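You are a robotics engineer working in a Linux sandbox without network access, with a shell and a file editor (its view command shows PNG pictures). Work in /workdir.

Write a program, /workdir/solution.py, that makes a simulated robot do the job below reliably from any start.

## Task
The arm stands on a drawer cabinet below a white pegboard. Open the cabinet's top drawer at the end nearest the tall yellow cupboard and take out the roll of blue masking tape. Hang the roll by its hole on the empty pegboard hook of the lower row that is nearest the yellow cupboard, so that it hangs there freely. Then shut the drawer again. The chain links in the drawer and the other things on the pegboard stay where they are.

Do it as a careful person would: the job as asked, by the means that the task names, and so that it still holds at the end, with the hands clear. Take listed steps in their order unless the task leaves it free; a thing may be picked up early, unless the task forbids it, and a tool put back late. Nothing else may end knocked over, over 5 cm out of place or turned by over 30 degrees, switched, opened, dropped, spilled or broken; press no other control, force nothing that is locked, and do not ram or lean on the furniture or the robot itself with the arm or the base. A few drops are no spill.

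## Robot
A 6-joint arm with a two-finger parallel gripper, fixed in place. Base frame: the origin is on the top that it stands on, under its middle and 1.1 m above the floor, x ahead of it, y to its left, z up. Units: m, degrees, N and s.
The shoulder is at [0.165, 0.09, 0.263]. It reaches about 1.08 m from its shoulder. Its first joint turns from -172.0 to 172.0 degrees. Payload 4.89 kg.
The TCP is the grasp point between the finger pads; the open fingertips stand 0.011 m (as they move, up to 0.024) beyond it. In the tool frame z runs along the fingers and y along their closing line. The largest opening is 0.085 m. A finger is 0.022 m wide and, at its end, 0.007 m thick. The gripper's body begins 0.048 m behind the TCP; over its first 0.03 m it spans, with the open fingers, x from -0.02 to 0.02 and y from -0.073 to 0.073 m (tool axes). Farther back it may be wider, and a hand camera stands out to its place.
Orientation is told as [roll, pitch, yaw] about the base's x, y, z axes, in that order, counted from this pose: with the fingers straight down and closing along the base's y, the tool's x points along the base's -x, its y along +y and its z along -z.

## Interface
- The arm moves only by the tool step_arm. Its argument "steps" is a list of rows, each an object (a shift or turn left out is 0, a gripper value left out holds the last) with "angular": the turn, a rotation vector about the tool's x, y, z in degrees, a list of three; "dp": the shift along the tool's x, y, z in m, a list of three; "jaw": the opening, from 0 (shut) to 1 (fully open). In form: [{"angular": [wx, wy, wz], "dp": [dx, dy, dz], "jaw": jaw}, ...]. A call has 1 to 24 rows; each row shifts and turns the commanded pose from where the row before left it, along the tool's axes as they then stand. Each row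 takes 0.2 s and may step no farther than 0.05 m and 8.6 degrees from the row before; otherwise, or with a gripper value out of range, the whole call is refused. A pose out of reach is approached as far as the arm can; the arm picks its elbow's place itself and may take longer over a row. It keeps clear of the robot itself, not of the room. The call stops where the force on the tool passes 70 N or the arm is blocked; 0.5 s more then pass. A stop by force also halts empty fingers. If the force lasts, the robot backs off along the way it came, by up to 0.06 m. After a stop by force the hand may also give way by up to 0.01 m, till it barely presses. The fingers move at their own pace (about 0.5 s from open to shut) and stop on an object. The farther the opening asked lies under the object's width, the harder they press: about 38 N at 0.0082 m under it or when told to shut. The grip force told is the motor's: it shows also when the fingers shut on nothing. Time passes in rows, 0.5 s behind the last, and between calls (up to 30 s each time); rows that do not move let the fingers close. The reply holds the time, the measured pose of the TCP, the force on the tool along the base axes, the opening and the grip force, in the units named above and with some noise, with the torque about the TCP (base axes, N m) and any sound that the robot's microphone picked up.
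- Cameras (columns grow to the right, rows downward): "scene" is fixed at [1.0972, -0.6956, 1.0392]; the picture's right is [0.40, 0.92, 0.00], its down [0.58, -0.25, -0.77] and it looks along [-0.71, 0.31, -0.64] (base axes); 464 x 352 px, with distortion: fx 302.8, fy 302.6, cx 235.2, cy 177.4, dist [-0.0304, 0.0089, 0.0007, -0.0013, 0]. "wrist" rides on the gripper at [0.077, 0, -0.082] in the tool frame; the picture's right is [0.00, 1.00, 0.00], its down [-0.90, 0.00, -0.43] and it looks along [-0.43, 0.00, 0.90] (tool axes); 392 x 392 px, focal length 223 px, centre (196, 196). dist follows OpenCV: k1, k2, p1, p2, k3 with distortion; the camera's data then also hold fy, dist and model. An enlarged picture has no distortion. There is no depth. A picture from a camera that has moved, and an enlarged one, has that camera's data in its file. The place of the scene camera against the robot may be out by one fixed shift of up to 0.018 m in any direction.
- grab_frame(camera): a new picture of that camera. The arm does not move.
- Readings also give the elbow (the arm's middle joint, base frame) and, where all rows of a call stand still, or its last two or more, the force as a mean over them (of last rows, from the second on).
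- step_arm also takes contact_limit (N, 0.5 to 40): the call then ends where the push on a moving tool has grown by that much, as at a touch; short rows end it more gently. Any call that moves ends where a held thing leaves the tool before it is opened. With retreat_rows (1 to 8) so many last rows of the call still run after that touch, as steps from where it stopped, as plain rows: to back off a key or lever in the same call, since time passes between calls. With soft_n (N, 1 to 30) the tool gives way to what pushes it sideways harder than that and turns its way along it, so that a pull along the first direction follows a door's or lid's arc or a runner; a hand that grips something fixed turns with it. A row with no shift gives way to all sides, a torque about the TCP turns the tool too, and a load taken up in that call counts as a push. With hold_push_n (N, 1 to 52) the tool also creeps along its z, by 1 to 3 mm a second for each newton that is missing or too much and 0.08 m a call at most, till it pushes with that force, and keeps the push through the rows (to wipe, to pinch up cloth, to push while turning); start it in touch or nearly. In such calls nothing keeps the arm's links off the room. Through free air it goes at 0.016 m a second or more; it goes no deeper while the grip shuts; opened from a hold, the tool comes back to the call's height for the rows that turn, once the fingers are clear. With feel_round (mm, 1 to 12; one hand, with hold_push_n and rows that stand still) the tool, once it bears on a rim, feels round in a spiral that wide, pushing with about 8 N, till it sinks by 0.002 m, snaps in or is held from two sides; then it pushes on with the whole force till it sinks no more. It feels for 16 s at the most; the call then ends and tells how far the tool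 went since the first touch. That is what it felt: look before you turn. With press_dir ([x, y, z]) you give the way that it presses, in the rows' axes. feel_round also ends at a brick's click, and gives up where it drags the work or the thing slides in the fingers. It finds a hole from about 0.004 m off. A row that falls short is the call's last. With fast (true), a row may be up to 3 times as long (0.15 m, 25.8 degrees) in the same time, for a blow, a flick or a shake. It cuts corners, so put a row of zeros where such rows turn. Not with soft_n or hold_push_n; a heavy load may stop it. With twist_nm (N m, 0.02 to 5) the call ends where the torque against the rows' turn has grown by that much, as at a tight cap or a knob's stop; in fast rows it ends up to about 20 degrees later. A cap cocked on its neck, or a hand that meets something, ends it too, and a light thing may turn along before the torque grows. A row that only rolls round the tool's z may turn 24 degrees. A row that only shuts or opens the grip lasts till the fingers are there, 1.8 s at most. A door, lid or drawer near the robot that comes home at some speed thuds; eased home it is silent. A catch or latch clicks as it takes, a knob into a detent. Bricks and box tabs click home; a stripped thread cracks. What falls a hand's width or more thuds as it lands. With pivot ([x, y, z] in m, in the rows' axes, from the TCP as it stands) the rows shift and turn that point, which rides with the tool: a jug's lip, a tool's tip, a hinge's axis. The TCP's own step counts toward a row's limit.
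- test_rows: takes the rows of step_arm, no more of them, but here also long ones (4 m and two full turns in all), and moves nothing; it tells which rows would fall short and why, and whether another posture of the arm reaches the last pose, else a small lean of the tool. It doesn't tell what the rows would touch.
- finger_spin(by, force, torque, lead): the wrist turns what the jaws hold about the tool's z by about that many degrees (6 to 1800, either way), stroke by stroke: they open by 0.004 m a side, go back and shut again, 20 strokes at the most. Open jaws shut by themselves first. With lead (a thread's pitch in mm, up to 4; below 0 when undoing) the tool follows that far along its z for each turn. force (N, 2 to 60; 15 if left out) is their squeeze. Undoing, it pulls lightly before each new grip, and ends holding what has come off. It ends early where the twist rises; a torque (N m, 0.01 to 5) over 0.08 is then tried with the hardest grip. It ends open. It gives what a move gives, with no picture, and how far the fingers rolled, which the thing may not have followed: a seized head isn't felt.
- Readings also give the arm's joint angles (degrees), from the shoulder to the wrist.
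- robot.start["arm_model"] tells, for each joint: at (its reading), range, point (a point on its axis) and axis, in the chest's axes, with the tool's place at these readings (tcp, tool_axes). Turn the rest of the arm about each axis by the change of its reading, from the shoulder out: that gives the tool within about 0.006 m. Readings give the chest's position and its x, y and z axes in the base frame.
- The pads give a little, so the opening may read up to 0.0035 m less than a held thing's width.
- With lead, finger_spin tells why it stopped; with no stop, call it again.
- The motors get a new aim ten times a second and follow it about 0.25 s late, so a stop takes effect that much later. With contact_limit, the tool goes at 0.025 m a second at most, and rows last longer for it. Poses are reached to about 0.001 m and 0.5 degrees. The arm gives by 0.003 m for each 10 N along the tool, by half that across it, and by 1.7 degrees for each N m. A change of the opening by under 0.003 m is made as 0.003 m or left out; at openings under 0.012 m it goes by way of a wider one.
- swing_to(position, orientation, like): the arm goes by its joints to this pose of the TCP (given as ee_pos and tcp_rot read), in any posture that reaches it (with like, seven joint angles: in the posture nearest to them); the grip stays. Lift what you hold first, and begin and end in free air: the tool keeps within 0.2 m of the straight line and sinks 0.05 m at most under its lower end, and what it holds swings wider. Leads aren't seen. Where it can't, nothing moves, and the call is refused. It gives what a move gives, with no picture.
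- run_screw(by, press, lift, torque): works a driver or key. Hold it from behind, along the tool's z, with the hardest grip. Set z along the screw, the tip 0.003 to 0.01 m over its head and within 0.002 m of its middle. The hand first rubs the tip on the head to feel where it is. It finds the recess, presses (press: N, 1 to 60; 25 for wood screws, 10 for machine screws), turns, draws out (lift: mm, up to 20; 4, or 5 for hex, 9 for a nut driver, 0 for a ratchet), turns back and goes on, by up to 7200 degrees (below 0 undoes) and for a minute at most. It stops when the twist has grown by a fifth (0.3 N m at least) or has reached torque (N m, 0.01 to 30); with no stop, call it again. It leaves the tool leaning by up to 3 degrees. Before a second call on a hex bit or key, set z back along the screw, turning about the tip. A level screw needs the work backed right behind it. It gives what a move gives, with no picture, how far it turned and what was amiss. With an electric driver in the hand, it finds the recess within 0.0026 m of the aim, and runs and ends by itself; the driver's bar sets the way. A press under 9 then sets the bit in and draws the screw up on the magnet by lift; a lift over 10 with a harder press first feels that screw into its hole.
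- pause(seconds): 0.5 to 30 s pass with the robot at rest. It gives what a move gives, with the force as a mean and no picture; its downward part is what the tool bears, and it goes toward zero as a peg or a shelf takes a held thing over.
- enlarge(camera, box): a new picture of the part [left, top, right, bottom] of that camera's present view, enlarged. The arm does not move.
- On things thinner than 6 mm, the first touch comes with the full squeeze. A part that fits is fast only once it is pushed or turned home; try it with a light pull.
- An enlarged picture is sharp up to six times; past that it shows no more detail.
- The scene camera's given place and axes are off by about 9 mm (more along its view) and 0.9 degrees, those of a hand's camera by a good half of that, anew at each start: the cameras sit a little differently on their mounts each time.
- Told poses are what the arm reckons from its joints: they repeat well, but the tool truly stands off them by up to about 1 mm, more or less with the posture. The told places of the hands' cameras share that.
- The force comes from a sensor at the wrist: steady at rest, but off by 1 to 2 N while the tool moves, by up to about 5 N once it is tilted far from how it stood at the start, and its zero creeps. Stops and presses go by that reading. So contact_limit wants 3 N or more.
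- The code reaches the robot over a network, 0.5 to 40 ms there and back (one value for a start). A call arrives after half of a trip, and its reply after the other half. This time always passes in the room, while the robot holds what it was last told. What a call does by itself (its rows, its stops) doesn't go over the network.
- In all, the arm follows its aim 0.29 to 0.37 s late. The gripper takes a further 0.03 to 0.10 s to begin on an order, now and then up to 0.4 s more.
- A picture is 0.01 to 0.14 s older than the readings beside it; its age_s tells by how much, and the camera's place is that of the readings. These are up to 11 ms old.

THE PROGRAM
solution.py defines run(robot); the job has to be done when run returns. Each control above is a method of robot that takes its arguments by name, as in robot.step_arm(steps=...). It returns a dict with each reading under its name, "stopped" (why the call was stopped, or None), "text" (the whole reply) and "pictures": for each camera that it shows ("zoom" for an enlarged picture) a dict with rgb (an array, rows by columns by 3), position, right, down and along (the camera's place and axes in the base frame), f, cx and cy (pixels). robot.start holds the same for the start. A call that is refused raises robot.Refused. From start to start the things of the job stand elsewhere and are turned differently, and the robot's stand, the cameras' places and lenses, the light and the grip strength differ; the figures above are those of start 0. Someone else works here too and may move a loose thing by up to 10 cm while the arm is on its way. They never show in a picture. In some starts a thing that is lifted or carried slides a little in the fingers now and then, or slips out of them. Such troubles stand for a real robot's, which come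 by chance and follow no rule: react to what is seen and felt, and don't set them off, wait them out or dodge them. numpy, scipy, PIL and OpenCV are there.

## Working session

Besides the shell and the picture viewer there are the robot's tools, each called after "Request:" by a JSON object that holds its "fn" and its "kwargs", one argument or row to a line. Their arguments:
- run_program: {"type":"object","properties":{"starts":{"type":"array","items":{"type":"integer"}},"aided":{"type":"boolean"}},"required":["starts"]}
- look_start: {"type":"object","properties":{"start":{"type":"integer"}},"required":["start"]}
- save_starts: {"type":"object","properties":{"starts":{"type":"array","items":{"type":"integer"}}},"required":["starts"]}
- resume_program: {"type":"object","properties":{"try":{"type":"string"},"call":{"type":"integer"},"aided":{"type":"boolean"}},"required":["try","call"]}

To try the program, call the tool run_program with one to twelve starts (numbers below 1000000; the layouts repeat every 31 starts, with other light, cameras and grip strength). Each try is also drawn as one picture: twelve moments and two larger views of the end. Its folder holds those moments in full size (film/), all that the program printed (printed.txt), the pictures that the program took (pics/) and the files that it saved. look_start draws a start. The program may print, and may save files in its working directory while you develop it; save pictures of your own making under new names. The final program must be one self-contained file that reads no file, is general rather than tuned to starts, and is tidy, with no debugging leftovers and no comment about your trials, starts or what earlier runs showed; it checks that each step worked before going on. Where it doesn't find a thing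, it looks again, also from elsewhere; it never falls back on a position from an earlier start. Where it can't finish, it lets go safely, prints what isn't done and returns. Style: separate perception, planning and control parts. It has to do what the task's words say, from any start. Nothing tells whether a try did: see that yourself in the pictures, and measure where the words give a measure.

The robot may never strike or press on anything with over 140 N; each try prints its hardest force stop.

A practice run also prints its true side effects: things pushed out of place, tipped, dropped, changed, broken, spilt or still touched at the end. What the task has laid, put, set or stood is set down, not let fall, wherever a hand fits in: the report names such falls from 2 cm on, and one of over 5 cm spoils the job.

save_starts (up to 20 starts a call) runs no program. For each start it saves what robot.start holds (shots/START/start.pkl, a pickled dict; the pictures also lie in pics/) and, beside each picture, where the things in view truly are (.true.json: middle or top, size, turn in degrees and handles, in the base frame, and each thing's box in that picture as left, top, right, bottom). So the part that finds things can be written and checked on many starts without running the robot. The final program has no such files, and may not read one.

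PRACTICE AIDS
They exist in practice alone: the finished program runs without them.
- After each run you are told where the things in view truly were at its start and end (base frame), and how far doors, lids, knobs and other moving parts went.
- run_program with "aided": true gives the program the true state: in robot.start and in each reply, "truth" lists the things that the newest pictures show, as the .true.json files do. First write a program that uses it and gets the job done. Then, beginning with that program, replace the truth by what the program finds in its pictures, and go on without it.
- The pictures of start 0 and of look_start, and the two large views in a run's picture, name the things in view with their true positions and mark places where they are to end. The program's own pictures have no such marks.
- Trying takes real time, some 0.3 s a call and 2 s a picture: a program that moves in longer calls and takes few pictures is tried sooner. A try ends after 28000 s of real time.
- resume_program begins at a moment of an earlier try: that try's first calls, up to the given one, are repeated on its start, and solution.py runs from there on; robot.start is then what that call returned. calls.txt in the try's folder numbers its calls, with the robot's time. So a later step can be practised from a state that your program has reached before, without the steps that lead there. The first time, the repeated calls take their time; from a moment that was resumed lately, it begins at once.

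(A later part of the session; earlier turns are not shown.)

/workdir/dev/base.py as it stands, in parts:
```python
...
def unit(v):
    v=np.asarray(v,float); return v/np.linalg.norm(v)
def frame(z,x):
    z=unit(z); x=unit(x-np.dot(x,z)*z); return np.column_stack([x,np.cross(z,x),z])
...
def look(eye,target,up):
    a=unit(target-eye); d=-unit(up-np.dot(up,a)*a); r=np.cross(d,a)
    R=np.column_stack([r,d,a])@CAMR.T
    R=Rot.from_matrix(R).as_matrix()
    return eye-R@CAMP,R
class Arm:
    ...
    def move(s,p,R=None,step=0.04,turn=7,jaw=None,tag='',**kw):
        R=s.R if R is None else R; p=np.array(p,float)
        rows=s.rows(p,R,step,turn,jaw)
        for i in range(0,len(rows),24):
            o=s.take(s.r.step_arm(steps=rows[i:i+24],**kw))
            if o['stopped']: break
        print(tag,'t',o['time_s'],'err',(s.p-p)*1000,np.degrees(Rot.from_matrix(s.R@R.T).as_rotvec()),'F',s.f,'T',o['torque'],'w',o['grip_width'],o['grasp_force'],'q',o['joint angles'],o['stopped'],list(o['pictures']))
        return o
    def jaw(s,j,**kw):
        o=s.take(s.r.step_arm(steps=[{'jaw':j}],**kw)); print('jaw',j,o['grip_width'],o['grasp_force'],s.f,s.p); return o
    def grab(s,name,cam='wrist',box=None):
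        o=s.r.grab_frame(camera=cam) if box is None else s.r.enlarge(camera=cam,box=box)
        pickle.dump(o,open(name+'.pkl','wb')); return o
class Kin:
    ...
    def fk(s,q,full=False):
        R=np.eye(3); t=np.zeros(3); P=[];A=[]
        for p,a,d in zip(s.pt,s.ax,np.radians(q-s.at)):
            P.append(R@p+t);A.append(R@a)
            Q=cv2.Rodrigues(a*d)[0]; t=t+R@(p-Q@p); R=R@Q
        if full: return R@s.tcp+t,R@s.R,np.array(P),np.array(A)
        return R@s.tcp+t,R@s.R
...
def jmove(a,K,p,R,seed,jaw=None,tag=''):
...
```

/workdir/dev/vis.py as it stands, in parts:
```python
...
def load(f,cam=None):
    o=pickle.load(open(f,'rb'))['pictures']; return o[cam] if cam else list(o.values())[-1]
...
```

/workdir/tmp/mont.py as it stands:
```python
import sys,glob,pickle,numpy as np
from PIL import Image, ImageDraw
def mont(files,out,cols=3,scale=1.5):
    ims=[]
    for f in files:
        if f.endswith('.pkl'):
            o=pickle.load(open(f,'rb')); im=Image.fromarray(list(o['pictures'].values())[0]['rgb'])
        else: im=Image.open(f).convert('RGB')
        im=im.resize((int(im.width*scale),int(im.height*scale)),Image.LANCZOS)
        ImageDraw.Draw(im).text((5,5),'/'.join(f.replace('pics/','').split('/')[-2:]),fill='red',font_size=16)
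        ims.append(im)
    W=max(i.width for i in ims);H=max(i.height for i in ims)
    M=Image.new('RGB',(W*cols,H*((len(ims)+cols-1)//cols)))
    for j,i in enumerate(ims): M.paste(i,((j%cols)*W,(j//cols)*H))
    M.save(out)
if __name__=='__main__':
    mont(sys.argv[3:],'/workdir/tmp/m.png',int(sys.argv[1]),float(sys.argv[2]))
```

```bash
cd /workdir; cat >> dev/base.py <<'E'
def aik(K,p,R):
    pt=K.pt; l=K.ax[1]
    flat=lambda v: np.linalg.norm(v-(v@l)*l)
    a2=flat(pt[2]-pt[1]);a3=flat(pt[3]-pt[2]);d4=(pt[4]-pt[0])@l; d5=abs((K.tcp-pt[4])@K.ax[4]); d6=(K.tcp-pt[4])@K.ax[5]
    z=R[:,2]; W=p-d6*z-pt[0]
    q1=np.arctan2(W[1],W[0])-np.arcsin(d4/np.hypot(W[0],W[1]))
    e=np.array([np.cos(q1),np.sin(q1),0]); l=np.cross(Z,e)
    q5=np.arccos(z@l); phi=np.arctan2(-z@e,-z[2]); w=np.cos(phi)*e-np.sin(phi)*Z
    W=W-d5*w; r,hh=W@e,W[2]; c=(r*r+hh*hh-a2*a2-a3*a3)/(2*a2*a3)
    if abs(c)>1: return None
    q3=np.arccos(c); q2=np.arctan2(r,hh)-np.arctan2(a3*np.sin(q3),a2+a3*c)
    q6=np.arctan2(R[:,0]@np.cross(z,-w),R[:,0]@-w)
    return np.degrees([q1,q2,q3,q2+q3-phi,q5,q6])
E
cat > tmp/k3.py <<'E'
exec(open('dev/base.py').read())
st=pickle.load(open('shots/3/start.pkl','rb')); K=Kin(st)
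for q in [[-13.5, 71.5, 58.7, 66.7, 145.8, -22.4],[-60,10,90,190,120,-160]]:
    print(aik(K,*K.fk(np.array(q,float))))
n=unit([1,1,0]); u=unit([1,-1,0]);B=np.column_stack([u,n,Z])
for hu,hn in [(0.61,0.1945),(0.66,0.144),(0.66,0.1945)][2:]:
    h=hu*u+hn*n-0.06*Z; k=h+0.108*u-0.5365*n+0.682*Z
    for eye,tg in [((-.25,.3,.2),(-.1,-.08,.05)),((-.15,.25,.3),(-.1,-.08,.0)),((-.3,.25,.05),(-.1,-.08,.05)),((-.05,.15,.2),(0,-.04,0)),((-.05,.2,.02),(0,-.04,0)),((0,.22,.05),(0,-.04,0))]:
        print(eye,tg)
        for roll in range(-180,180,30):
            p,R=look(k+B@eye,k+B@tg,Z*np.cos(np.radians(roll))+u*np.sin(np.radians(roll)))
            q=aik(K,p,R); print('  ',roll,(p@B).round(2),None if q is None else q.round())
E
python3 tmp/k3.py
```

```text
[-13.4975  71.5083  58.694   66.7002 145.803  -22.3956]
[ -59.9993   10.008    89.9931  189.9978  119.9991 -159.994 ]
(-0.25, 0.3, 0.2) (-0.1, -0.08, 0.05)
   -180 [ 0.56 -0.15  0.82] [-66.   7.  44.  84. 121.  38.]
   -150 [ 0.57 -0.14  0.81] [-60.  15.  32.  70. 134.  23.]
   -120 [ 0.58 -0.13  0.8 ] [-56.  19.  32.  63. 146.  10.]
   -90 [ 0.59 -0.13  0.79] [-53.  16.  44.  66. 158.  -8.]
   -60 [ 0.58 -0.12  0.77] [-51.   9.  70. 105. 171. -57.]
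   -30 [ 0.57 -0.12  0.76] [ -52.   13.   80.  191.  165. -157.]
   0 [ 0.55 -0.13  0.75] [-56.   4.  94. 198. 147. 172.]
   30 [ 0.54 -0.13  0.76] [-62.  -6. 102. 189. 129. 152.]
   60 [ 0.53 -0.14  0.77] [-70. -14. 103. 174. 113. 132.]
   90 [ 0.52 -0.15  0.78] [-77. -18.  96. 153. 100. 109.]
   120 [ 0.53 -0.15  0.8 ] [-78. -15.  82. 129.  98.  81.]
   150 [ 0.54 -0.15  0.81] [-73.  -5.  62. 104. 107.  56.]
(-0.15, 0.25, 0.3) (-0.1, -0.08, 0.0)
   -180 [ 0.63 -0.19  0.88] None
   -150 [ 0.65 -0.19  0.87] None
   -120 [ 0.66 -0.18  0.86] None
   -90 [ 0.66 -0.17  0.85] None
   -60 [ 0.66 -0.16  0.84] None
   -30 [ 0.65 -0.15  0.83] None
   0 [ 0.63 -0.15  0.82] [ -55.   14.   55.  116.  155. -140.]
   30 [ 0.61 -0.16  0.83] [-60.   5.  64. 129. 137. 175.]
   60 [ 0.6  -0.17  0.84] [-67.   2.  62. 122. 121. 150.]
   90 [ 0.6  -0.17  0.85] [-72.   3.  53. 109. 109. 129.]
   120 [ 0.6  -0.18  0.86] [-75.  11.  34.  89. 101. 107.]
   150 [ 0.61 -0.19  0.87] None
(-0.3, 0.25, 0.05) (-0.1, -0.08, 0.05)
   -180 [ 0.52 -0.18  0.71] [-72. -13.  96. 144. 118.  15.]
   -150 [ 0.54 -0.18  0.7 ] [-65.  -6.  92. 142. 136.  -3.]
   -120 [ 0.55 -0.17  0.69] [-59.   0.  93. 152. 153. -30.]
   -90 [ 0.55 -0.17  0.67] [-57.  12.  93. 196. 162. -90.]
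   -60 [ 0.55 -0.17  0.65] [ -59.   19.   94.  235.  153. -150.]
   -30 [ 0.54 -0.18  0.64] [ -65.   16.  105.  245.  136. -177.]
   0 [ 0.52 -0.18  0.64] [-72.  11. 116. 246. 118. 165.]
   30 [ 0.51 -0.19  0.64] [-82.   2. 124. 239.  99. 148.]
   60 [ 0.5  -0.2   0.65] [-93.  -9. 127. 222.  80. 124.]
   90 [ 0.49 -0.2   0.67] [-98. -20. 123. 193.  70.  90.]
   120 [ 0.5  -0.2   0.69] [-93. -22. 113. 166.  80.  56.]
   150 [ 0.51 -0.19  0.7 ] [-82. -18. 103. 151.  99.  32.]
(-0.05, 0.15, 0.2) (0, -0.04, 0)
   -180 [ 0.74 -0.29  0.77] None
   -150 [ 0.76 -0.28  0.76] None
   -120 [ 0.77 -0.27  0.76] None
   -90 [ 0.77 -0.26  0.75] None
   -60 [ 0.77 -0.25  0.74] None
   -30 [ 0.76 -0.24  0.73] None
   0 [ 0.73 -0.24  0.72] [ -63.   25.   54.  135.  142. -152.]
   30 [ 0.71 -0.25  0.73] [-69.  16.  65. 143. 123. 170.]
   60 [ 0.71 -0.26  0.73] [-74.  13.  64. 136. 109. 147.]
   90 [ 0.7  -0.27  0.74] [-78.  14.  57. 125.  99. 128.]
   120 [ 0.71 -0.28  0.75] [-81.  20.  41. 106.  92. 106.]
   150 [ 0.72 -0.29  0.76] None
(-0.05, 0.2, 0.02) (0, -0.04, 0)
   -180 [ 0.74 -0.25  0.67] [-64.  26.  52. 120. 138.  40.]
   -150 [ 0.76 -0.25  0.66] [-61.  36.  36.  99. 150.  27.]
   -120 [ 0.77 -0.24  0.65] [-59.  44.  27.  81. 163.  15.]
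   -90 [ 0.77 -0.24  0.63] [-58.  45.  30.  69. 175.   5.]
   -60 [ 0.77 -0.24  0.62] None
   -30 [ 0.76 -0.24  0.6 ] [-60.  71.   9. 223. 158. 161.]
   0 [ 0.74 -0.24  0.6 ] [-63.  50.  56. 233. 145. 148.]
   30 [ 0.72 -0.25  0.6 ] [-66.  37.  77. 228. 132. 133.]
   60 [ 0.71 -0.25  0.62] [-69.  26.  88. 215. 122. 115.]
   90 [ 0.71 -0.25  0.63] [-71.  18.  90. 193. 117.  95.]
   120 [ 0.71 -0.25  0.65] [-70.  15.  82. 168. 119.  74.]
   150 [ 0.72 -0.25  0.66] [-68.  18.  69. 143. 127.  55.]
(0, 0.22, 0.05) (0, -0.04, 0)
   -180 [ 0.77 -0.23  0.69] None
   -150 [ 0.79 -0.23  0.68] None
   -120 [ 0.8  -0.23  0.67] None
   -90 [ 0.8  -0.23  0.65] None
   -60 [ 0.8  -0.22  0.64] None
   -30 [ 0.79 -0.22  0.62] None
   0 [ 0.77 -0.22  0.62] None
   30 [ 0.75 -0.22  0.62] [-60.  45.  57. 215. 150. 129.]
   60 [ 0.74 -0.22  0.64] [-62.  31.  74. 198. 141. 119.]
   90 [ 0.73 -0.23  0.65] [-64.  23.  76. 175. 135. 105.]
   120 [ 0.74 -0.23  0.67] [-64.  21.  67. 147. 133.  89.]
   150 [ 0.75 -0.23  0.68] [-63.  27.  48. 116. 135.  75.]
```

```bash
cd /workdir; cat > dev/e2.py <<'E'
n=unit([1,1,0]); u=unit([1,-1,0]);B=np.column_stack([u,n,Z])
def plan(h,k):
    c=h-0.25*n+0.06*Z
    L=lambda o,e,t,up: look(o+B@e,o+B@t,B@up)
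    return [
    ('board1',*L(k,(-.25,.3,.15),(-.1,-.08,.0),(1,0,0))),
    ('board2',*L(k,(-.12,.3,.05),(-.1,-.08,.0),(1,0,0))),
    ('hook1',*L(k,(0,.18,.02),(0,-.04,0),(1,0,0))),
    ('hook2',*L(k,(-.03,.15,.16),(0,-.04,0),(1,0,0.3))),
    ('hook3',*L(k,(-.16,.16,.02),(0,-.04,0),(1,0,0))),
    ('cal1',*L(c,(0.05,0,.45),(.02,0,0),(0,1,0))),
    ('cal2',*L(c,(-.05,0,.4),(-.05,0,0),(-1,0,0))),
    ('cal3',*L(c,(0,.15,.3),(0,.05,0),(0,-1,0))),
    ('handle1',*L(h,(0,.03,.25),(0,0,0),(0,-1,0))),
    ('handle2',*L(h,(0,.12,.2),(0,0,0),(0,-1,0))),
    ]
def run(robot):
    a=Arm(robot); K=Kin(robot.start)
    T={t['name']:t for t in robot.start['truth']}
    h=np.array(T['sixth left heavy drawer']['handles'][0]); k=np.array(T['bottom left tool board hook']['top'])
    if a.p@n<h@n-0.25: a.move(a.p+n*(h@n-0.25-a.p@n))
    for name,p,R in plan(h,k):
        jmove(a,K,p,R,aik(K,p,R),tag=name); a.grab(name)
        if name.startswith('hook'): a.grab(name+'z',box=[131,131,261,261])
    z=-Z*np.cos(np.radians(30))-n*np.sin(np.radians(30)); R=frame(z,-u)
    jmove(a,K,h-0.07*z,R,[-30,50,90,140,120,10],jaw=0.47)
    a.move(h,R,step=0.01,contact_limit=8); a.grab('grip0')
    a.jaw(0); a.grab('grip1')
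    for d in [0.01,0.03,0.1,0.2,0.3,0.33]:
        a.move(h+d*n,R,step=0.015,tag=f'pull{d}')
    a.jaw(0.47); a.move(a.p-0.1*z,R)
    c=h+0.33*n-0.2*n-0.08*Z
    jmove(a,K,*look(c+0.45*Z+0.1*n,c+0.12*n,-n),[-25,40,90,100,120,-60],jaw=1); o=a.grab('drawer1'); print(o['truth'])
    a.grab('scene',cam='scene')
E
cat > tmp/k2.py <<'E'
exec(open('dev/base.py').read());exec(open('dev/e2.py').read())
st=pickle.load(open('shots/3/start.pkl','rb')); K=Kin(st)
for hu,hn in [(0.61,0.1945),(0.66,0.144),(0.66,0.1945)]:
    h=hu*u+hn*n-0.06*Z; k=h+0.108*u-0.5365*n+0.682*Z
    for name,p,R in plan(h,k):
        q=aik(K,p,R); print(name,(p@B).round(2),None if q is None else q.round())
E
python3 tmp/k2.py; cat dev/base.py dev/e2.py > solution.py
```

```text
board1 [ 0.47 -0.15  0.73] [-83. -27. 109. 157.  94. 107.]
board2 [ 0.57 -0.15  0.66] [-61.  -1. 106. 186. 135. 100.]
hook1 [ 0.68 -0.27  0.63] [-69.  20.  87. 190. 130.  96.]
hook2 [ 0.67 -0.27  0.7 ] [-76.   8.  74. 143. 110. 135.]
hook3 [ 0.6  -0.29  0.63] [-98.   2. 110. 199.  63.  94.]
cal1 [ 0.65 -0.09  0.34] [-77.  24.  75.  82.  71.  56.]
cal2 [ 0.59 -0.06  0.29] [-65.  25.  80.  80.  99. -18.]
cal3 [0.61 0.09 0.19] [-37.  28. 103. 124. 133. -79.]
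handle1 [0.61 0.25 0.08] [-26.  40.  96. 125. 120. -68.]
handle2 [0.61 0.29 0.03] [-17.  56.  79. 100. 138. -47.]
board1 [ 0.52 -0.2   0.73] [-85. -17. 103. 161.  92. 106.]
board2 [ 0.62 -0.2   0.66] [-66.   7.  98. 186. 130.  99.]
hook1 [ 0.73 -0.32  0.63] [-72.  28.  75. 187. 128.  96.]
hook2 [ 0.72 -0.32  0.7 ] [-78.  18.  63. 141. 108. 134.]
hook3 [ 0.65 -0.34  0.63] [-97.  11.  99. 198.  64.  94.]
cal1 [ 0.7  -0.14  0.34] [-79.  33.  60.  76.  71.  54.]
cal2 [ 0.64 -0.11  0.29] [-68.  33.  67.  76. 100. -21.]
cal3 [0.66 0.04 0.19] [-42.  32.  98. 128. 134. -86.]
handle1 [0.66 0.19 0.08] [-32.  43.  92. 127. 121. -75.]
handle2 [0.66 0.24 0.03] [-23.  57.  78. 105. 140. -54.]
board1 [ 0.52 -0.15  0.73] [-77. -19. 104. 160. 100. 109.]
board2 [ 0.62 -0.15  0.66] [-60.   6.  98. 185. 136. 101.]
hook1 [ 0.73 -0.27  0.63] [-67.  26.  77. 187. 132.  96.]
hook2 [ 0.72 -0.27  0.7 ] [-73.  15.  66. 141. 112. 137.]
hook3 [ 0.65 -0.29  0.63] [-92.   8. 103. 199.  69.  94.]
cal1 [ 0.7  -0.09  0.34] [-75.  31.  65.  79.  70.  58.]
cal2 [ 0.64 -0.06  0.29] [-64.  32.  69.  76.  98. -17.]
cal3 [0.66 0.09 0.19] [-37.  33.  95. 121. 133. -79.]
handle1 [0.66 0.25 0.08] [-28.  45.  87. 121. 121. -70.]
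handle2 [0.66 0.29 0.03] [-19.  60.  70.  97. 139. -49.]
```

```bash
cd /workdir; sed -i 's/(-.16,.16,.02)/(-.09,.2,.0)/; s/(-.25,.3,.15)/(-.2,.3,.18)/' dev/e2.py; python3 tmp/k2.py | grep -E 'board1|hook3'; cat dev/base.py dev/e2.py > solution.py
```

```text
board1 [ 0.51 -0.14  0.75] [-73. -18.  97. 148. 109. 114.]
hook3 [ 0.63 -0.25  0.62] [-80.   8. 106. 204.  99.  90.]
board1 [ 0.56 -0.19  0.75] [-76. -10.  92. 151. 106. 112.]
hook3 [ 0.68 -0.31  0.62] [-82.  16.  96. 202.  97.  90.]
board1 [ 0.56 -0.14  0.75] [-69. -11.  92. 150. 113. 115.]
hook3 [ 0.68 -0.25  0.62] [-76.  14.  99. 203. 102.  90.]
```

Request:
{"fn": "run_program", "kwargs": {
  "starts": [0,1,2],
  "aided": true
}}

```text
start 0: the program ran to its end; ended at 60 s after 52 calls; force stops 0; side effects: none; picture: runs/005_start0/film.png
truly, at the start (base frame, m): sixth left heavy drawer middle [0.437, -0.426, -0.099], slid to 0.0 (shut 0.0, open 0.35); bottom left tool board hook top [0.266, -0.75, 0.622], turned 135.0 degrees
truly, at the end (base frame, m): sixth left heavy drawer middle [0.671, -0.192, -0.099], slid to 0.3314 (shut 0.0, open 0.35); masking tape middle [0.666, -0.197, -0.12], turned -135.0 degrees; bottom left tool board hook top [0.266, -0.75, 0.622], turned 135.0 degrees; chain link middle [0.775, -0.257, -0.115], turned 137.0 degrees; chain link middle [0.604, -0.09, -0.115], turned 131.0 degrees; chain link middle [0.718, -0.315, -0.115], turned 135.0 degrees; chain link middle [0.547, -0.146, -0.115], turned 134.0 degrees
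truly, parts that move: sixth left heavy drawer slides from 0 (shut) to 350 (open) mm: 0 at the start, 0 to 331.4 on the way, 331.4 at the end; fifth left heavy drawer slides from 0 (shut) to 350 (open) mm: 0 at the start, 0 to 0 on the way, 0 at the end; fourth left heavy drawer slides from 0 (shut) to 350 (open) mm: 0 at the start, 0 to 0 on the way, 0 at the end
145.2, 119.1, 16.0] None []
pull0.03 t 46.4 err [ 2.0868  1.9868 -0.1   ] [ 0.2122  0.0705 -0.1002] F [-3.5 -0.2 -0.1] T [-0.11, 0.2, 0.27] w 0.0116 37.9 q [-28.8, 54.4, 0.0, 97.1, 142.0, 118.5, 18.7] None []
pull0.1 t 48.1 err [-0.2107 -0.1107 -0.2   ] [ 0.2125  0.2118 -0.2   ] F [-5.7  1.4  0.1] T [-0.1, 0.18, 0.28] w 0.0116 37.7 q [-23.2, 56.3, 0.0, 90.3, 134.2, 117.5, 25.0] None []
pull0.2 t 50.2 err [-0.7214 -0.3214  0.    ] [ 0.2831  0.1409 -0.2003] F [-3.6 -0.3 -1.9] T [0.03, 0.39, 0.11] w 0.0116 37.8 q [-15.8, 60.7, 0.0, 77.7, 122.4, 115.6, 32.9] None []
pull0.3 t 52.3 err [0.168 0.468 0.   ] [-0.0001  0.1414  0.1001] F [-3.8  0.7 -1.8] T [-0.04, 0.47, 0.07] w 0.0116 37.6 q [-9.2, 67.7, 0.0, 60.5, 109.5, 114.0, 39.7] None []
pull0.33 t 53.4 err [-0.0452  0.4548  0.1   ] [-0.      0.1414  0.0001] F [-5.8  1.7 -0.6] T [0.04, 0.35, 0.08] w 0.0116 38.3 q [-7.6, 70.5, 0.0, 54.1, 105.1, 113.4, 41.4] None []
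jaw 0.47 0.0401 0.0 [-0.1  1.4  0.4] [ 0.8024 -0.0603 -0.0599]
 t 56.1 err [0.7447 0.4447 1.9975] [-0.4235 -0.8489  0.1024] F [0.3 1.4 0.3] T [-0.19, 0.04, 0.02] w 0.0401 0.1 q [-4.8, 68.4, 0.0, 43.7, 92.5, 112.8, 44.3] None []
 ik [-12.8669  42.4204  66.6052  96.3282 109.2751 -55.6993]
 jerr [-1.1155  1.4845  0.377 ] [ 0.1669 -0.2204  0.2948  0.0718  0.0249  0.3993]
 t 60.1 err [ 0.4845 -0.3155  0.277 ] [-0.1807  0.0512 -0.2609] F [0.4 1.2 0.4] T [-0.18, 0.05, 0.02] w 0.0847 0.0 q [-12.8, 42.5, 0.0, 66.4, 96.2, 109.4, -55.3] None []
[{'name': 'sixth left heavy drawer', 'centre': [0.671, -0.192, -0.099], 'handles': [[0.803, -0.06, -0.06]], 'moves': 'slides', 'axis': [0.71, 0.71, 0.0], 'now': 0.3314, 'shut_open': [0.0, 0.35]}, {'name': 'masking tape', 'centre': [0.666, -0.197, -0.12], 'size': [0.112, 0.112, 0.025], 'yaw': -135.0, 'tilt': 0, 'foot_top_z': [-0.133, -0.108]}, {'name': 'bottom left tool board hook', 'top': [0.266, -0.75, 0.622], 'size': [0.006, 0.025], 'yaw': 135.0}, {'name': 'chain link', 'centre': [0.775, -0.257, -0.115], 'size': [0.09, 0.054, 0.036], 'yaw': 137.0, 'tilt': 0, 'foot_top_z': [-0.133, -0.097]}, {'name': 'chain link', 'centre': [0.604, -0.09, -0.115], 'size': [0.09, 0.054, 0.036], 'yaw': 131.0, 'tilt': 0, 'foot_top_z': [-0.133, -0.097]}, {'name': 'chain link', 'centre': [0.718, -0.315, -0.115], 'size': [0.09, 0.054, 0.036], 'yaw': 135.0, 'tilt': 0, 'foot_top_z': [-0.133, -0.097]}, {'name': 'chain link', 'centre': [0.547, -0.146, -0.115], 'size': [0.09, 0.054, 0.036], 'yaw': 134.0, 'tilt': 0, 'foot_top_z': [-0.133, -0.097]}]

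start 1: the program ran to its end; ended at 61 s after 52 calls; force stops 0; side effects: none; picture: runs/005_start1/film.png
truly, at the start (base frame, m): sixth left heavy drawer middle [0.437, -0.497, -0.099], slid to 0.0 (shut 0.0, open 0.35); bottom left tool board hook top [0.266, -0.821, 0.622], turned 135.0 degrees
truly, at the end (base frame, m): sixth left heavy drawer middle [0.67, -0.263, -0.099], slid to 0.3308 (shut 0.0, open 0.35); masking tape middle [0.665, -0.268, -0.12], turned -135.0 degrees; bottom left tool board hook top [0.266, -0.821, 0.622], turned 135.0 degrees; chain link middle [0.774, -0.328, -0.115], turned 137.0 degrees; chain link middle [0.604, -0.161, -0.115], turned 131.0 degrees; chain link middle [0.718, -0.386, -0.115], turned 135.0 degrees; chain link middle [0.547, -0.217, -0.115], turned 134.0 degrees
truly, parts that move: sixth left heavy drawer slides from 0 (shut) to 350 (open) mm: 0 at the start, 0 to 330.8 on the way, 330.8 at the end; fifth left heavy drawer slides from 0 (shut) to 350 (open) mm: 0 at the start, 0 to 0 on the way, 0 at the end; fourth left heavy drawer slides from 0 (shut) to 350 (open) mm: 0 at the start, 0 to 0 on the way, 0 at the end
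, 119.9, 9.9] None []
pull0.03 t 47.3 err [2.9868 4.3868 0.8   ] [0.1414 0.1414 0.    ] F [-7.4  1.8  7.9] T [0.12, 0.22, -0.02] w 0.0116 30.7 q [-33.9, 56.5, 0.0, 92.4, 142.3, 119.4, 12.8] None []
pull0.1 t 49.0 err [-0.0107  0.6893  0.5   ] [ 0.2831 -0.2826  0.1   ] F [-9.2  4.1  9.4] T [0.17, 0.3, 0.02] w 0.0116 30.9 q [-28.5, 58.0, 0.0, 87.2, 136.1, 118.3, 18.7] None []
pull0.2 t 51.1 err [-0.4214  0.5786  0.5   ] [0.0706 0.0708 0.1   ] F [-11.2   6.    9.2] T [0.17, 0.25, -0.05] w 0.0116 31.2 q [-20.9, 61.9, 0.0, 75.7, 124.4, 117.1, 27.2] None []
pull0.3 t 53.3 err [0.468 1.268 0.4  ] [0.0707 0.2121 0.0002] F [-14.1   8.9  11.1] T [0.24, 0.2, 0.17] w 0.0116 30.4 q [-14.2, 68.3, 0.0, 59.8, 111.4, 115.4, 34.5] None []
pull0.33 t 54.4 err [-0.6452  0.2548  0.2   ] [ 0.0708 -0.0706  0.1   ] F [-15.5  10.   13.2] T [0.16, 0.22, 0.09] w 0.0116 30.9 q [-12.5, 70.5, 0.0, 54.5, 108.0, 114.9, 36.2] None []
jaw 0.47 0.0401 0.0 [ 0.3 -0.5  1. ] [ 0.8017 -0.1313 -0.0598]
 t 57.3 err [ 1.9447 -3.1553 -2.1025] [-0.5679 -0.847  -0.2982] F [ 0.9 -0.2  1.1] T [0.01, 0.03, -0.03] w 0.0401 0.1 q [-9.7, 68.5, 0.0, 44.5, 95.4, 114.4, 39.7] None []
 ik [-18.029   43.4481  65.2727  97.858  110.3217 -61.0776]
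 jerr [ 0.1845 -0.6155 -0.323 ] [-0.071   0.1519 -0.3727 -0.458  -0.2217 -0.0224]
 t 61.3 err [ 1.0845  0.3845 -0.223 ] [-0.387   0.1278 -0.1215] F [0.6 0.1 0.3] T [-0.04, 0.06, 0.01] w 0.0851 0.1 q [-17.9, 43.7, 0.0, 65.0, 97.6, 110.7, -60.7] None []
[{'name': 'sixth left heavy drawer', 'centre': [0.67, -0.263, -0.099], 'handles': [[0.802, -0.131, -0.06]], 'moves': 'slides', 'axis': [0.71, 0.71, 0.0], 'now': 0.3308, 'shut_open': [0.0, 0.35]}, {'name': 'masking tape', 'centre': [0.665, -0.268, -0.12], 'size': [0.112, 0.112, 0.025], 'yaw': -135.0, 'tilt': 0, 'foot_top_z': [-0.133, -0.108]}, {'name': 'bottom left tool board hook', 'top': [0.266, -0.821, 0.622], 'size': [0.006, 0.025], 'yaw': 135.0}, {'name': 'chain link', 'centre': [0.774, -0.328, -0.115], 'size': [0.09, 0.054, 0.036], 'yaw': 137.0, 'tilt': 0, 'foot_top_z': [-0.133, -0.097]}, {'name': 'chain link', 'centre': [0.604, -0.161, -0.115], 'size': [0.09, 0.054, 0.036], 'yaw': 131.0, 'tilt': 0, 'foot_top_z': [-0.133, -0.097]}, {'name': 'chain link', 'centre': [0.718, -0.386, -0.115], 'size': [0.09, 0.054, 0.036], 'yaw': 135.0, 'tilt': 0, 'foot_top_z': [-0.133, -0.097]}, {'name': 'chain link', 'centre': [0.547, -0.217, -0.115], 'size': [0.09, 0.054, 0.036], 'yaw': 134.0, 'tilt': 0, 'foot_top_z': [-0.133, -0.097]}]

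start 2: the program ran to its end; ended at 63 s after 53 calls; force stops 0; side effects: none; picture: runs/005_start2/film.png
truly, at the start (base frame, m): sixth left heavy drawer middle [0.472, -0.461, -0.099], slid to 0.0 (shut 0.0, open 0.35); bottom left tool board hook top [0.301, -0.785, 0.622], turned 135.0 degrees; duct tape middle [0.122, -0.605, 0.585], turned -56.0 degrees; adjustable spanner middle [0.161, -0.672, 0.727], turned 50.0 degrees; pipe wrench middle [-0.1, -0.396, 0.665], turned 64.0 degrees; duct tape middle [-0.219, -0.264, 0.788], turned -56.0 degrees; duct tape middle [-0.219, -0.264, 0.586], turned -56.0 degrees
truly, at the end (base frame, m): sixth left heavy drawer middle [0.706, -0.228, -0.099], slid to 0.3305 (shut 0.0, open 0.35); masking tape middle [0.7, -0.233, -0.12], turned -135.0 degrees; bottom left tool board hook top [0.301, -0.785, 0.622], turned 135.0 degrees; chain link middle [0.809, -0.293, -0.115], turned 137.0 degrees; chain link middle [0.639, -0.126, -0.115], turned 131.0 degrees; chain link middle [0.753, -0.351, -0.115], turned 135.0 degrees; chain link middle [0.582, -0.182, -0.115], turned 134.0 degrees
truly, parts that move: sixth left heavy drawer slides from 0 (shut) to 350 (open) mm: 0 at the start, 0 to 330.5 on the way, 330.5 at the end; fifth left heavy drawer slides from 0 (shut) to 350 (open) mm: 0 at the start, 0 to 0 on the way, 0 at the end; fourth left heavy drawer slides from 0 (shut) to 350 (open) mm: 0 at the start, 0 to 0 on the way, 0 at the end
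.8, 119.5, 15.0] None []
pull0.03 t 49.0 err [1.0868 2.0868 1.2   ] [0.0707 0.3536 0.0005] F [-8.8  1.7  9.8] T [0.15, 0.29, 0.16] w 0.0115 35.0 q [-29.9, 57.5, 0.0, 88.5, 137.2, 119.0, 17.4] None []
pull0.1 t 50.6 err [-0.3107  0.2893  1.2   ] [ 0.1415 -0.1413  0.1   ] F [-9.   2.7 10. ] T [0.13, 0.33, 0.08] w 0.0115 35.0 q [-24.6, 59.6, 0.0, 82.1, 130.4, 117.8, 23.1] None []
pull0.2 t 52.7 err [0.2786 1.3786 1.3   ] [ 0.2122 -0.0705  0.0998] F [-13.7   6.5  13.6] T [0.23, 0.27, 0.06] w 0.0115 34.0 q [-17.4, 64.6, 0.0, 68.7, 118.4, 116.1, 30.9] None []
pull0.3 t 54.8 err [-0.532  0.168  1.1  ] [ 0.0001  0.1414 -0.0999] F [-15.2   8.5  13.5] T [0.23, 0.34, 0.17] w 0.0115 35.0 q [-11.3, 72.5, 0.0, 49.8, 104.4, 114.6, 37.7] None []
pull0.33 t 56.0 err [-0.2452  0.4548  0.7   ] [-0.0707  0.0707  0.    ] F [-16.1  10.   15.5] T [0.15, 0.32, 0.23] w 0.0115 34.9 q [-9.6, 75.9, 0.0, 42.3, 99.6, 114.1, 39.4] None []
jaw 0.47 0.04 0.2 [-0.5  0.3 -0.6] [ 0.8371 -0.0952 -0.0596]
 t 58.8 err [ 1.9447 -3.5553 -4.2025] [-0.2863 -0.9889 -0.3961] F [ 0.2 -0.1 -1.4] T [-0.04, 0.09, -0.04] w 0.04 0.0 q [-7.1, 76.3, 0.0, 28.3, 85.9, 113.3, 42.3] None []
 ik [-14.7518  47.9973  56.7406  92.7115 109.6719 -57.6621]
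 jerr [0.0845 0.2845 0.577 ] [ 0.0518 -0.1973  0.2594  0.3885  0.1281  0.0621]
 t 62.7 err [0.2845 0.2845 0.477 ] [ 0.1559  0.1046 -0.0779] F [ 0.3 -0.5 -1.6] T [0.02, 0.11, -0.06] w 0.0851 0.1 q [-14.8, 48.1, 0.0, 56.4, 92.3, 109.6, -57.6] None []
[{'name': 'sixth left heavy drawer', 'centre': [0.706, -0.228, -0.099], 'handles': [[0.838, -0.096, -0.06]], 'moves': 'slides', 'axis': [0.71, 0.71, 0.0], 'now': 0.3305, 'shut_open': [0.0, 0.35]}, {'name': 'masking tape', 'centre': [0.7, -0.233, -0.12], 'size': [0.112, 0.112, 0.025], 'yaw': -135.0, 'tilt': 0, 'foot_top_z': [-0.133, -0.108]}, {'name': 'bottom left tool board hook', 'top': [0.301, -0.785, 0.622], 'size': [0.006, 0.025], 'yaw': 135.0}, {'name': 'chain link', 'centre': [0.809, -0.293, -0.115], 'size': [0.09, 0.054, 0.036], 'yaw': 137.0, 'tilt': 0, 'foot_top_z': [-0.133, -0.097]}, {'name': 'chain link', 'centre': [0.639, -0.126, -0.115], 'size': [0.09, 0.054, 0.036], 'yaw': 131.0, 'tilt': 0, 'foot_top_z': [-0.133, -0.097]}, {'name': 'chain link', 'centre': [0.753, -0.351, -0.115], 'size': [0.09, 0.054, 0.036], 'yaw': 135.0, 'tilt': 0, 'foot_top_z': [-0.133, -0.097]}, {'name': 'chain link', 'centre': [0.582, -0.182, -0.115], 'size': [0.09, 0.054, 0.036], 'yaw': 134.0, 'tilt': 0, 'foot_top_z': [-0.133, -0.097]}]
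```

```bash
cd /workdir; R=runs/005_start1; python3 tmp/mont.py 4 1.2 $R/board?.pkl $R/hook*.pkl $R/cal?.pkl $R/handle?.pkl $R/grip1.pkl $R/drawer1.pkl $R/scene.pkl; cut -c1-230 $R/printed.txt | head -48
```

```text
board1 ik [-76.336  -10.1205  91.418  151.013  105.9448 112.3512]
 jerr [-0.4828 -0.331   1.5155] [-0.164  -0.0795 -0.218  -0.313  -0.3448 -0.0512]
board1 t 7.7 err [0.6172 0.869  0.1155] [ 0.0634  0.0709 -0.3462] F [1.6 1.3 0.3] T [-0.23, 0.15, -0.14] w 0.0851 0.2 q [-76.0, -10.1, 0.0, 91.4, 150.9, 106.5, 112.5] None []
board2 ik [-65.7696   6.7181  97.831  185.9094 130.2278  99.1965]
 jerr [-0.3192 -0.3701 -0.6393] [-0.2304 -0.1181  0.369   0.6906 -0.5278 -0.0965]
board2 t 10.1 err [ 0.2808 -0.9701  0.4607] [-0.0169  0.2821 -0.1685] F [1.5 0.5 0.7] T [-0.17, 0.08, -0.14] w 0.0851 0.1 q [-65.7, 6.9, 0.0, 97.6, 186.0, 130.5, 98.9] None []
hook1 ik [-71.5701  27.7937  74.9415 186.8054 127.703   95.8771]
 jerr [-0.1189 -0.366  -0.3501] [-0.0299 -0.0937 -0.0415 -0.5054 -0.003   0.1229]
hook1 t 12.5 err [ 0.4811  0.434  -0.6501] [-0.0819 -0.2551  0.0107] F [2.  0.9 0.4] T [-0.22, 0.08, -0.17] w 0.0851 0.1 q [-71.5, 27.7, 0.0, 75.1, 186.9, 127.7, 96.2] None []
hook2 ik [-77.6906  17.889   62.5647 140.6351 108.2023 134.3401]
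 jerr [-0.352  -0.9455 -0.5473] [-0.1094  0.111   0.0353  0.2649 -0.0023 -0.2401]
hook2 t 15.3 err [-0.452   0.5545  0.5527] [-0.148   0.1691  0.125 ] F [1.1 0.1 0.4] T [-0.13, 0.12, -0.09] w 0.0851 0.1 q [-77.7, 17.8, 0.0, 62.7, 140.9, 108.2, 134.1] None []
hook3 ik [-81.478   16.474   95.8002 202.2748  97.4797  90.0005]
 jerr [ 0.5106  0.1192 -0.1   ] [ 0.178   0.026  -0.1002 -0.1748  0.6203 -0.0005]
hook3 t 18.4 err [ 0.3106  0.2192 -0.4   ] [0.2    0.0037 0.0629] F [ 1.7  1.  -0.1] T [-0.27, 0.1, -0.22] w 0.0851 0.0 q [-81.5, 16.4, 0.0, 95.9, 202.1, 97.3, 90.0] None []
cal1 ik [-78.4854  33.5477  60.2739  76.1221  70.9917  54.3872]
 jerr [0.3103 0.1902 1.9532] [-0.0146 -0.2477  0.1261  0.2779 -0.0917  0.1128]
cal1 t 23.2 err [ 0.3103 -0.2098 -0.4468] [ 0.507  -0.0456 -0.1216] F [-0.3 -0.5 -1.5] T [0.18, -0.04, -0.07] w 0.0851 0.1 q [-78.5, 33.9, 0.0, 59.8, 75.4, 70.8, 54.4] None []
cal2 ik [-67.5477  33.0036  67.0216  76.2698  99.494  -20.5481]
 jerr [-0.7915 -0.8551 -0.0083] [-0.0523 -0.1036  0.1784  0.3302  0.106  -0.1519]
cal2 t 27.2 err [ 0.1085 -0.2551 -0.1083] [-0.1919 -0.0642  0.0429] F [ 0.5 -0.5  0.9] T [0.04, 0.01, -0.04] w 0.0851 0.1 q [-67.5, 32.9, 0.0, 67.2, 76.6, 99.6, -20.6] None []
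cal3 ik [-41.8741  32.5278  97.9858 127.5099 133.8317 -85.665 ]
 jerr [-0.3995  0.3005 -0.091 ] [-0.0259 -0.0278 -0.0858 -0.4099  0.0683  0.365 ]
cal3 t 31.6 err [ 0.0005 -0.4995 -0.391 ] [-0.0088  0.1103  0.2306] F [0.8 0.  1.2] T [-0.03, -0.02, -0.01] w 0.0851 0.0 q [-41.9, 32.6, 0.0, 98.0, 127.7, 133.9, -85.9] None []
handle1 ik [-31.8347  42.9016  91.9563 126.6588 121.3739 -74.5288]
 jerr [ 0.3072  0.6072 -0.0275] [ 0.1347 -0.0016  0.2437  0.3412  0.2261 -0.0712]
handle1 t 34.2 err [0.1072 0.3072 0.1725] [ 0.2389 -0.3602 -0.2468] F [ 0.2 -0.9  1.2] T [0.09, -0.05, 0.01] w 0.0851 0.1 q [-31.9, 42.7, 0.0, 92.1, 126.8, 121.0, -74.4] None []
handle2 ik [-22.7744  57.5579  77.5    105.3637 140.4821 -53.5256]
 jerr [ 0.2258 -0.5742 -0.5755] [-0.0256  0.1421 -0.2    -0.3637  0.1179 -0.1744]
handle2 t 36.7 err [-0.5742 -0.0742 -0.2755] [0.1225 0.3444 0.0995] F [ 0.9 -0.1  1.6] T [-0.03, -0.07, -0.03] w 0.0851 0.1 q [-22.8, 57.6, 0.0, 77.5, 105.1, 140.5, -53.7] None []
 ik [-33.8923  49.8196  93.8822 137.3565 119.3801  12.7722]
 jerr [0.7513 0.2513 0.7782] [-0.0077 -0.1196  0.1178  0.3435 -0.0801  0.3278]
 t 40.7 err [-0.0487 -0.7487 -0.3218] [ 0.2123 -0.0703  0.1998] F [0.8 0.  1. ] T [-0.03, 0.03, 0.01] w 0.0405 0.1 q [-34.0, 49.8, 0.0, 93.9, 137.6, 119.2, 12.4] None []
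 t 44.2 err [-0.3  1.   0.1] [-0.1407  0.2832 -0.2997] F [ 0.9 -0.1  1.5] T [0.02, 0.0, -0.01] w 0.0405 0.1 q [-36.8, 56.1, 0.0, 94.7, 145.8, 119.9, 9.8] None []
jaw 0 0.0116 30.5 [-1.2 -1.8  3. ] [ 0.568  -0.3648 -0.0593]
pull0.01 t 46.3 err [-4.5711 -3.2711  0.5   ] [-0.0707  0.3536  0.0005] F [-16.2  -9.5   7.4] T [0.24, 0.31, -0.05] w 0.0116 30.8 q [-36.5, 56.1, 0.0, 94.4, 145.4, 119.9, 9.9] None []
pull0.03 t 47.3 err [2.9868 4.3868 0.8   ] [0.1414 0.1414 0.    ] F [-7.4  1.8  7.9] T [0.12, 0.22, -0.02] w 0.0116 30.7 q [-33.9, 56.5, 0.0, 92.4, 142.3, 119.4, 12.8] None []
pull0.1 t 49.0 err [-0.0107  0.6893  0.5   ] [ 0.2831 -0.2826  0.1   ] F [-9.2  4.1  9.4] T [0.17, 0.3, 0.02] w 0.0116 30.9 q [-28.5, 58.0, 0.0, 87.2, 136.1, 118.3, 18.7] None []
pull0.2 t 51.1 err [-0.4214  0.5786  0.5   ] [0.0706 0.0708 0.1   ] F [-11.2   6.    9.2] T [0.17, 0.25, -0.05] w 0.0116 31.2 q [-20.9, 61.9, 0.0, 75.7, 124.4, 117.1, 27.2] None []
pull0.3 t 53.3 err [0.468 1.268 0.4  ] [0.0707 0.2121 0.0002] F [-14.1   8.9  11.1] T [0.24, 0.2, 0.17] w 0.0116 30.4 q [-14.2, 68.3, 0.0, 59.8, 111.4, 115.4, 34.5] None []
pull0.33 t 54.4 err [-0.6452  0.2548  0.2   ] [ 0.0708 -0.0706  0.1   ] F [-15.5  10.   13.2] T [0.16, 0.22, 0.09] w 0.0116 30.9 q [-12.5, 70.5, 0.0, 54.5, 108.0, 114.9, 36.2] None []
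jaw 0.47 0.0401 0.0 [ 0.3 -0.5  1. ] [ 0.8017 -0.1313 -0.0598]
 t 57.3 err [ 1.9447 -3.1553 -2.1025] [-0.5679 -0.847  -0.2982] F [ 0.9 -0.2  1.1] T [0.01, 0.03, -0.03] w 0.0401 0.1 q [-9.7, 68.5, 0.0, 44.5, 95.4, 114.4, 39.7] None []
 ik [-18.029   43.4481  65.2727  97.858  110.3217 -61.0776]
 jerr [ 0.1845 -0.6155 -0.323 ] [-0.071   0.1519 -0.3727 -0.458  -0.2217 -0.0224]
 t 61.3 err [ 1.0845  0.3845 -0.223 ] [-0.387   0.1278 -0.1215] F [0.6 0.1 0.3] T [-0.04, 0.06, 0.01] w 0.0851 0.1 q [-17.9, 43.7, 0.0, 65.0, 97.6, 110.7, -60.7] None []
[{'name': 'sixth left heavy drawer', 'centre': [0.67, -0.263, -0.099], 'handles': [[0.802, -0.131, -0.06]], 'moves': 'slides', 'axis': [0.71, 0.71, 0.0], 'now': 0.3308, 'shut_open': [0.0, 0.35]}, {'name': 'masking tape', 'centre':
```

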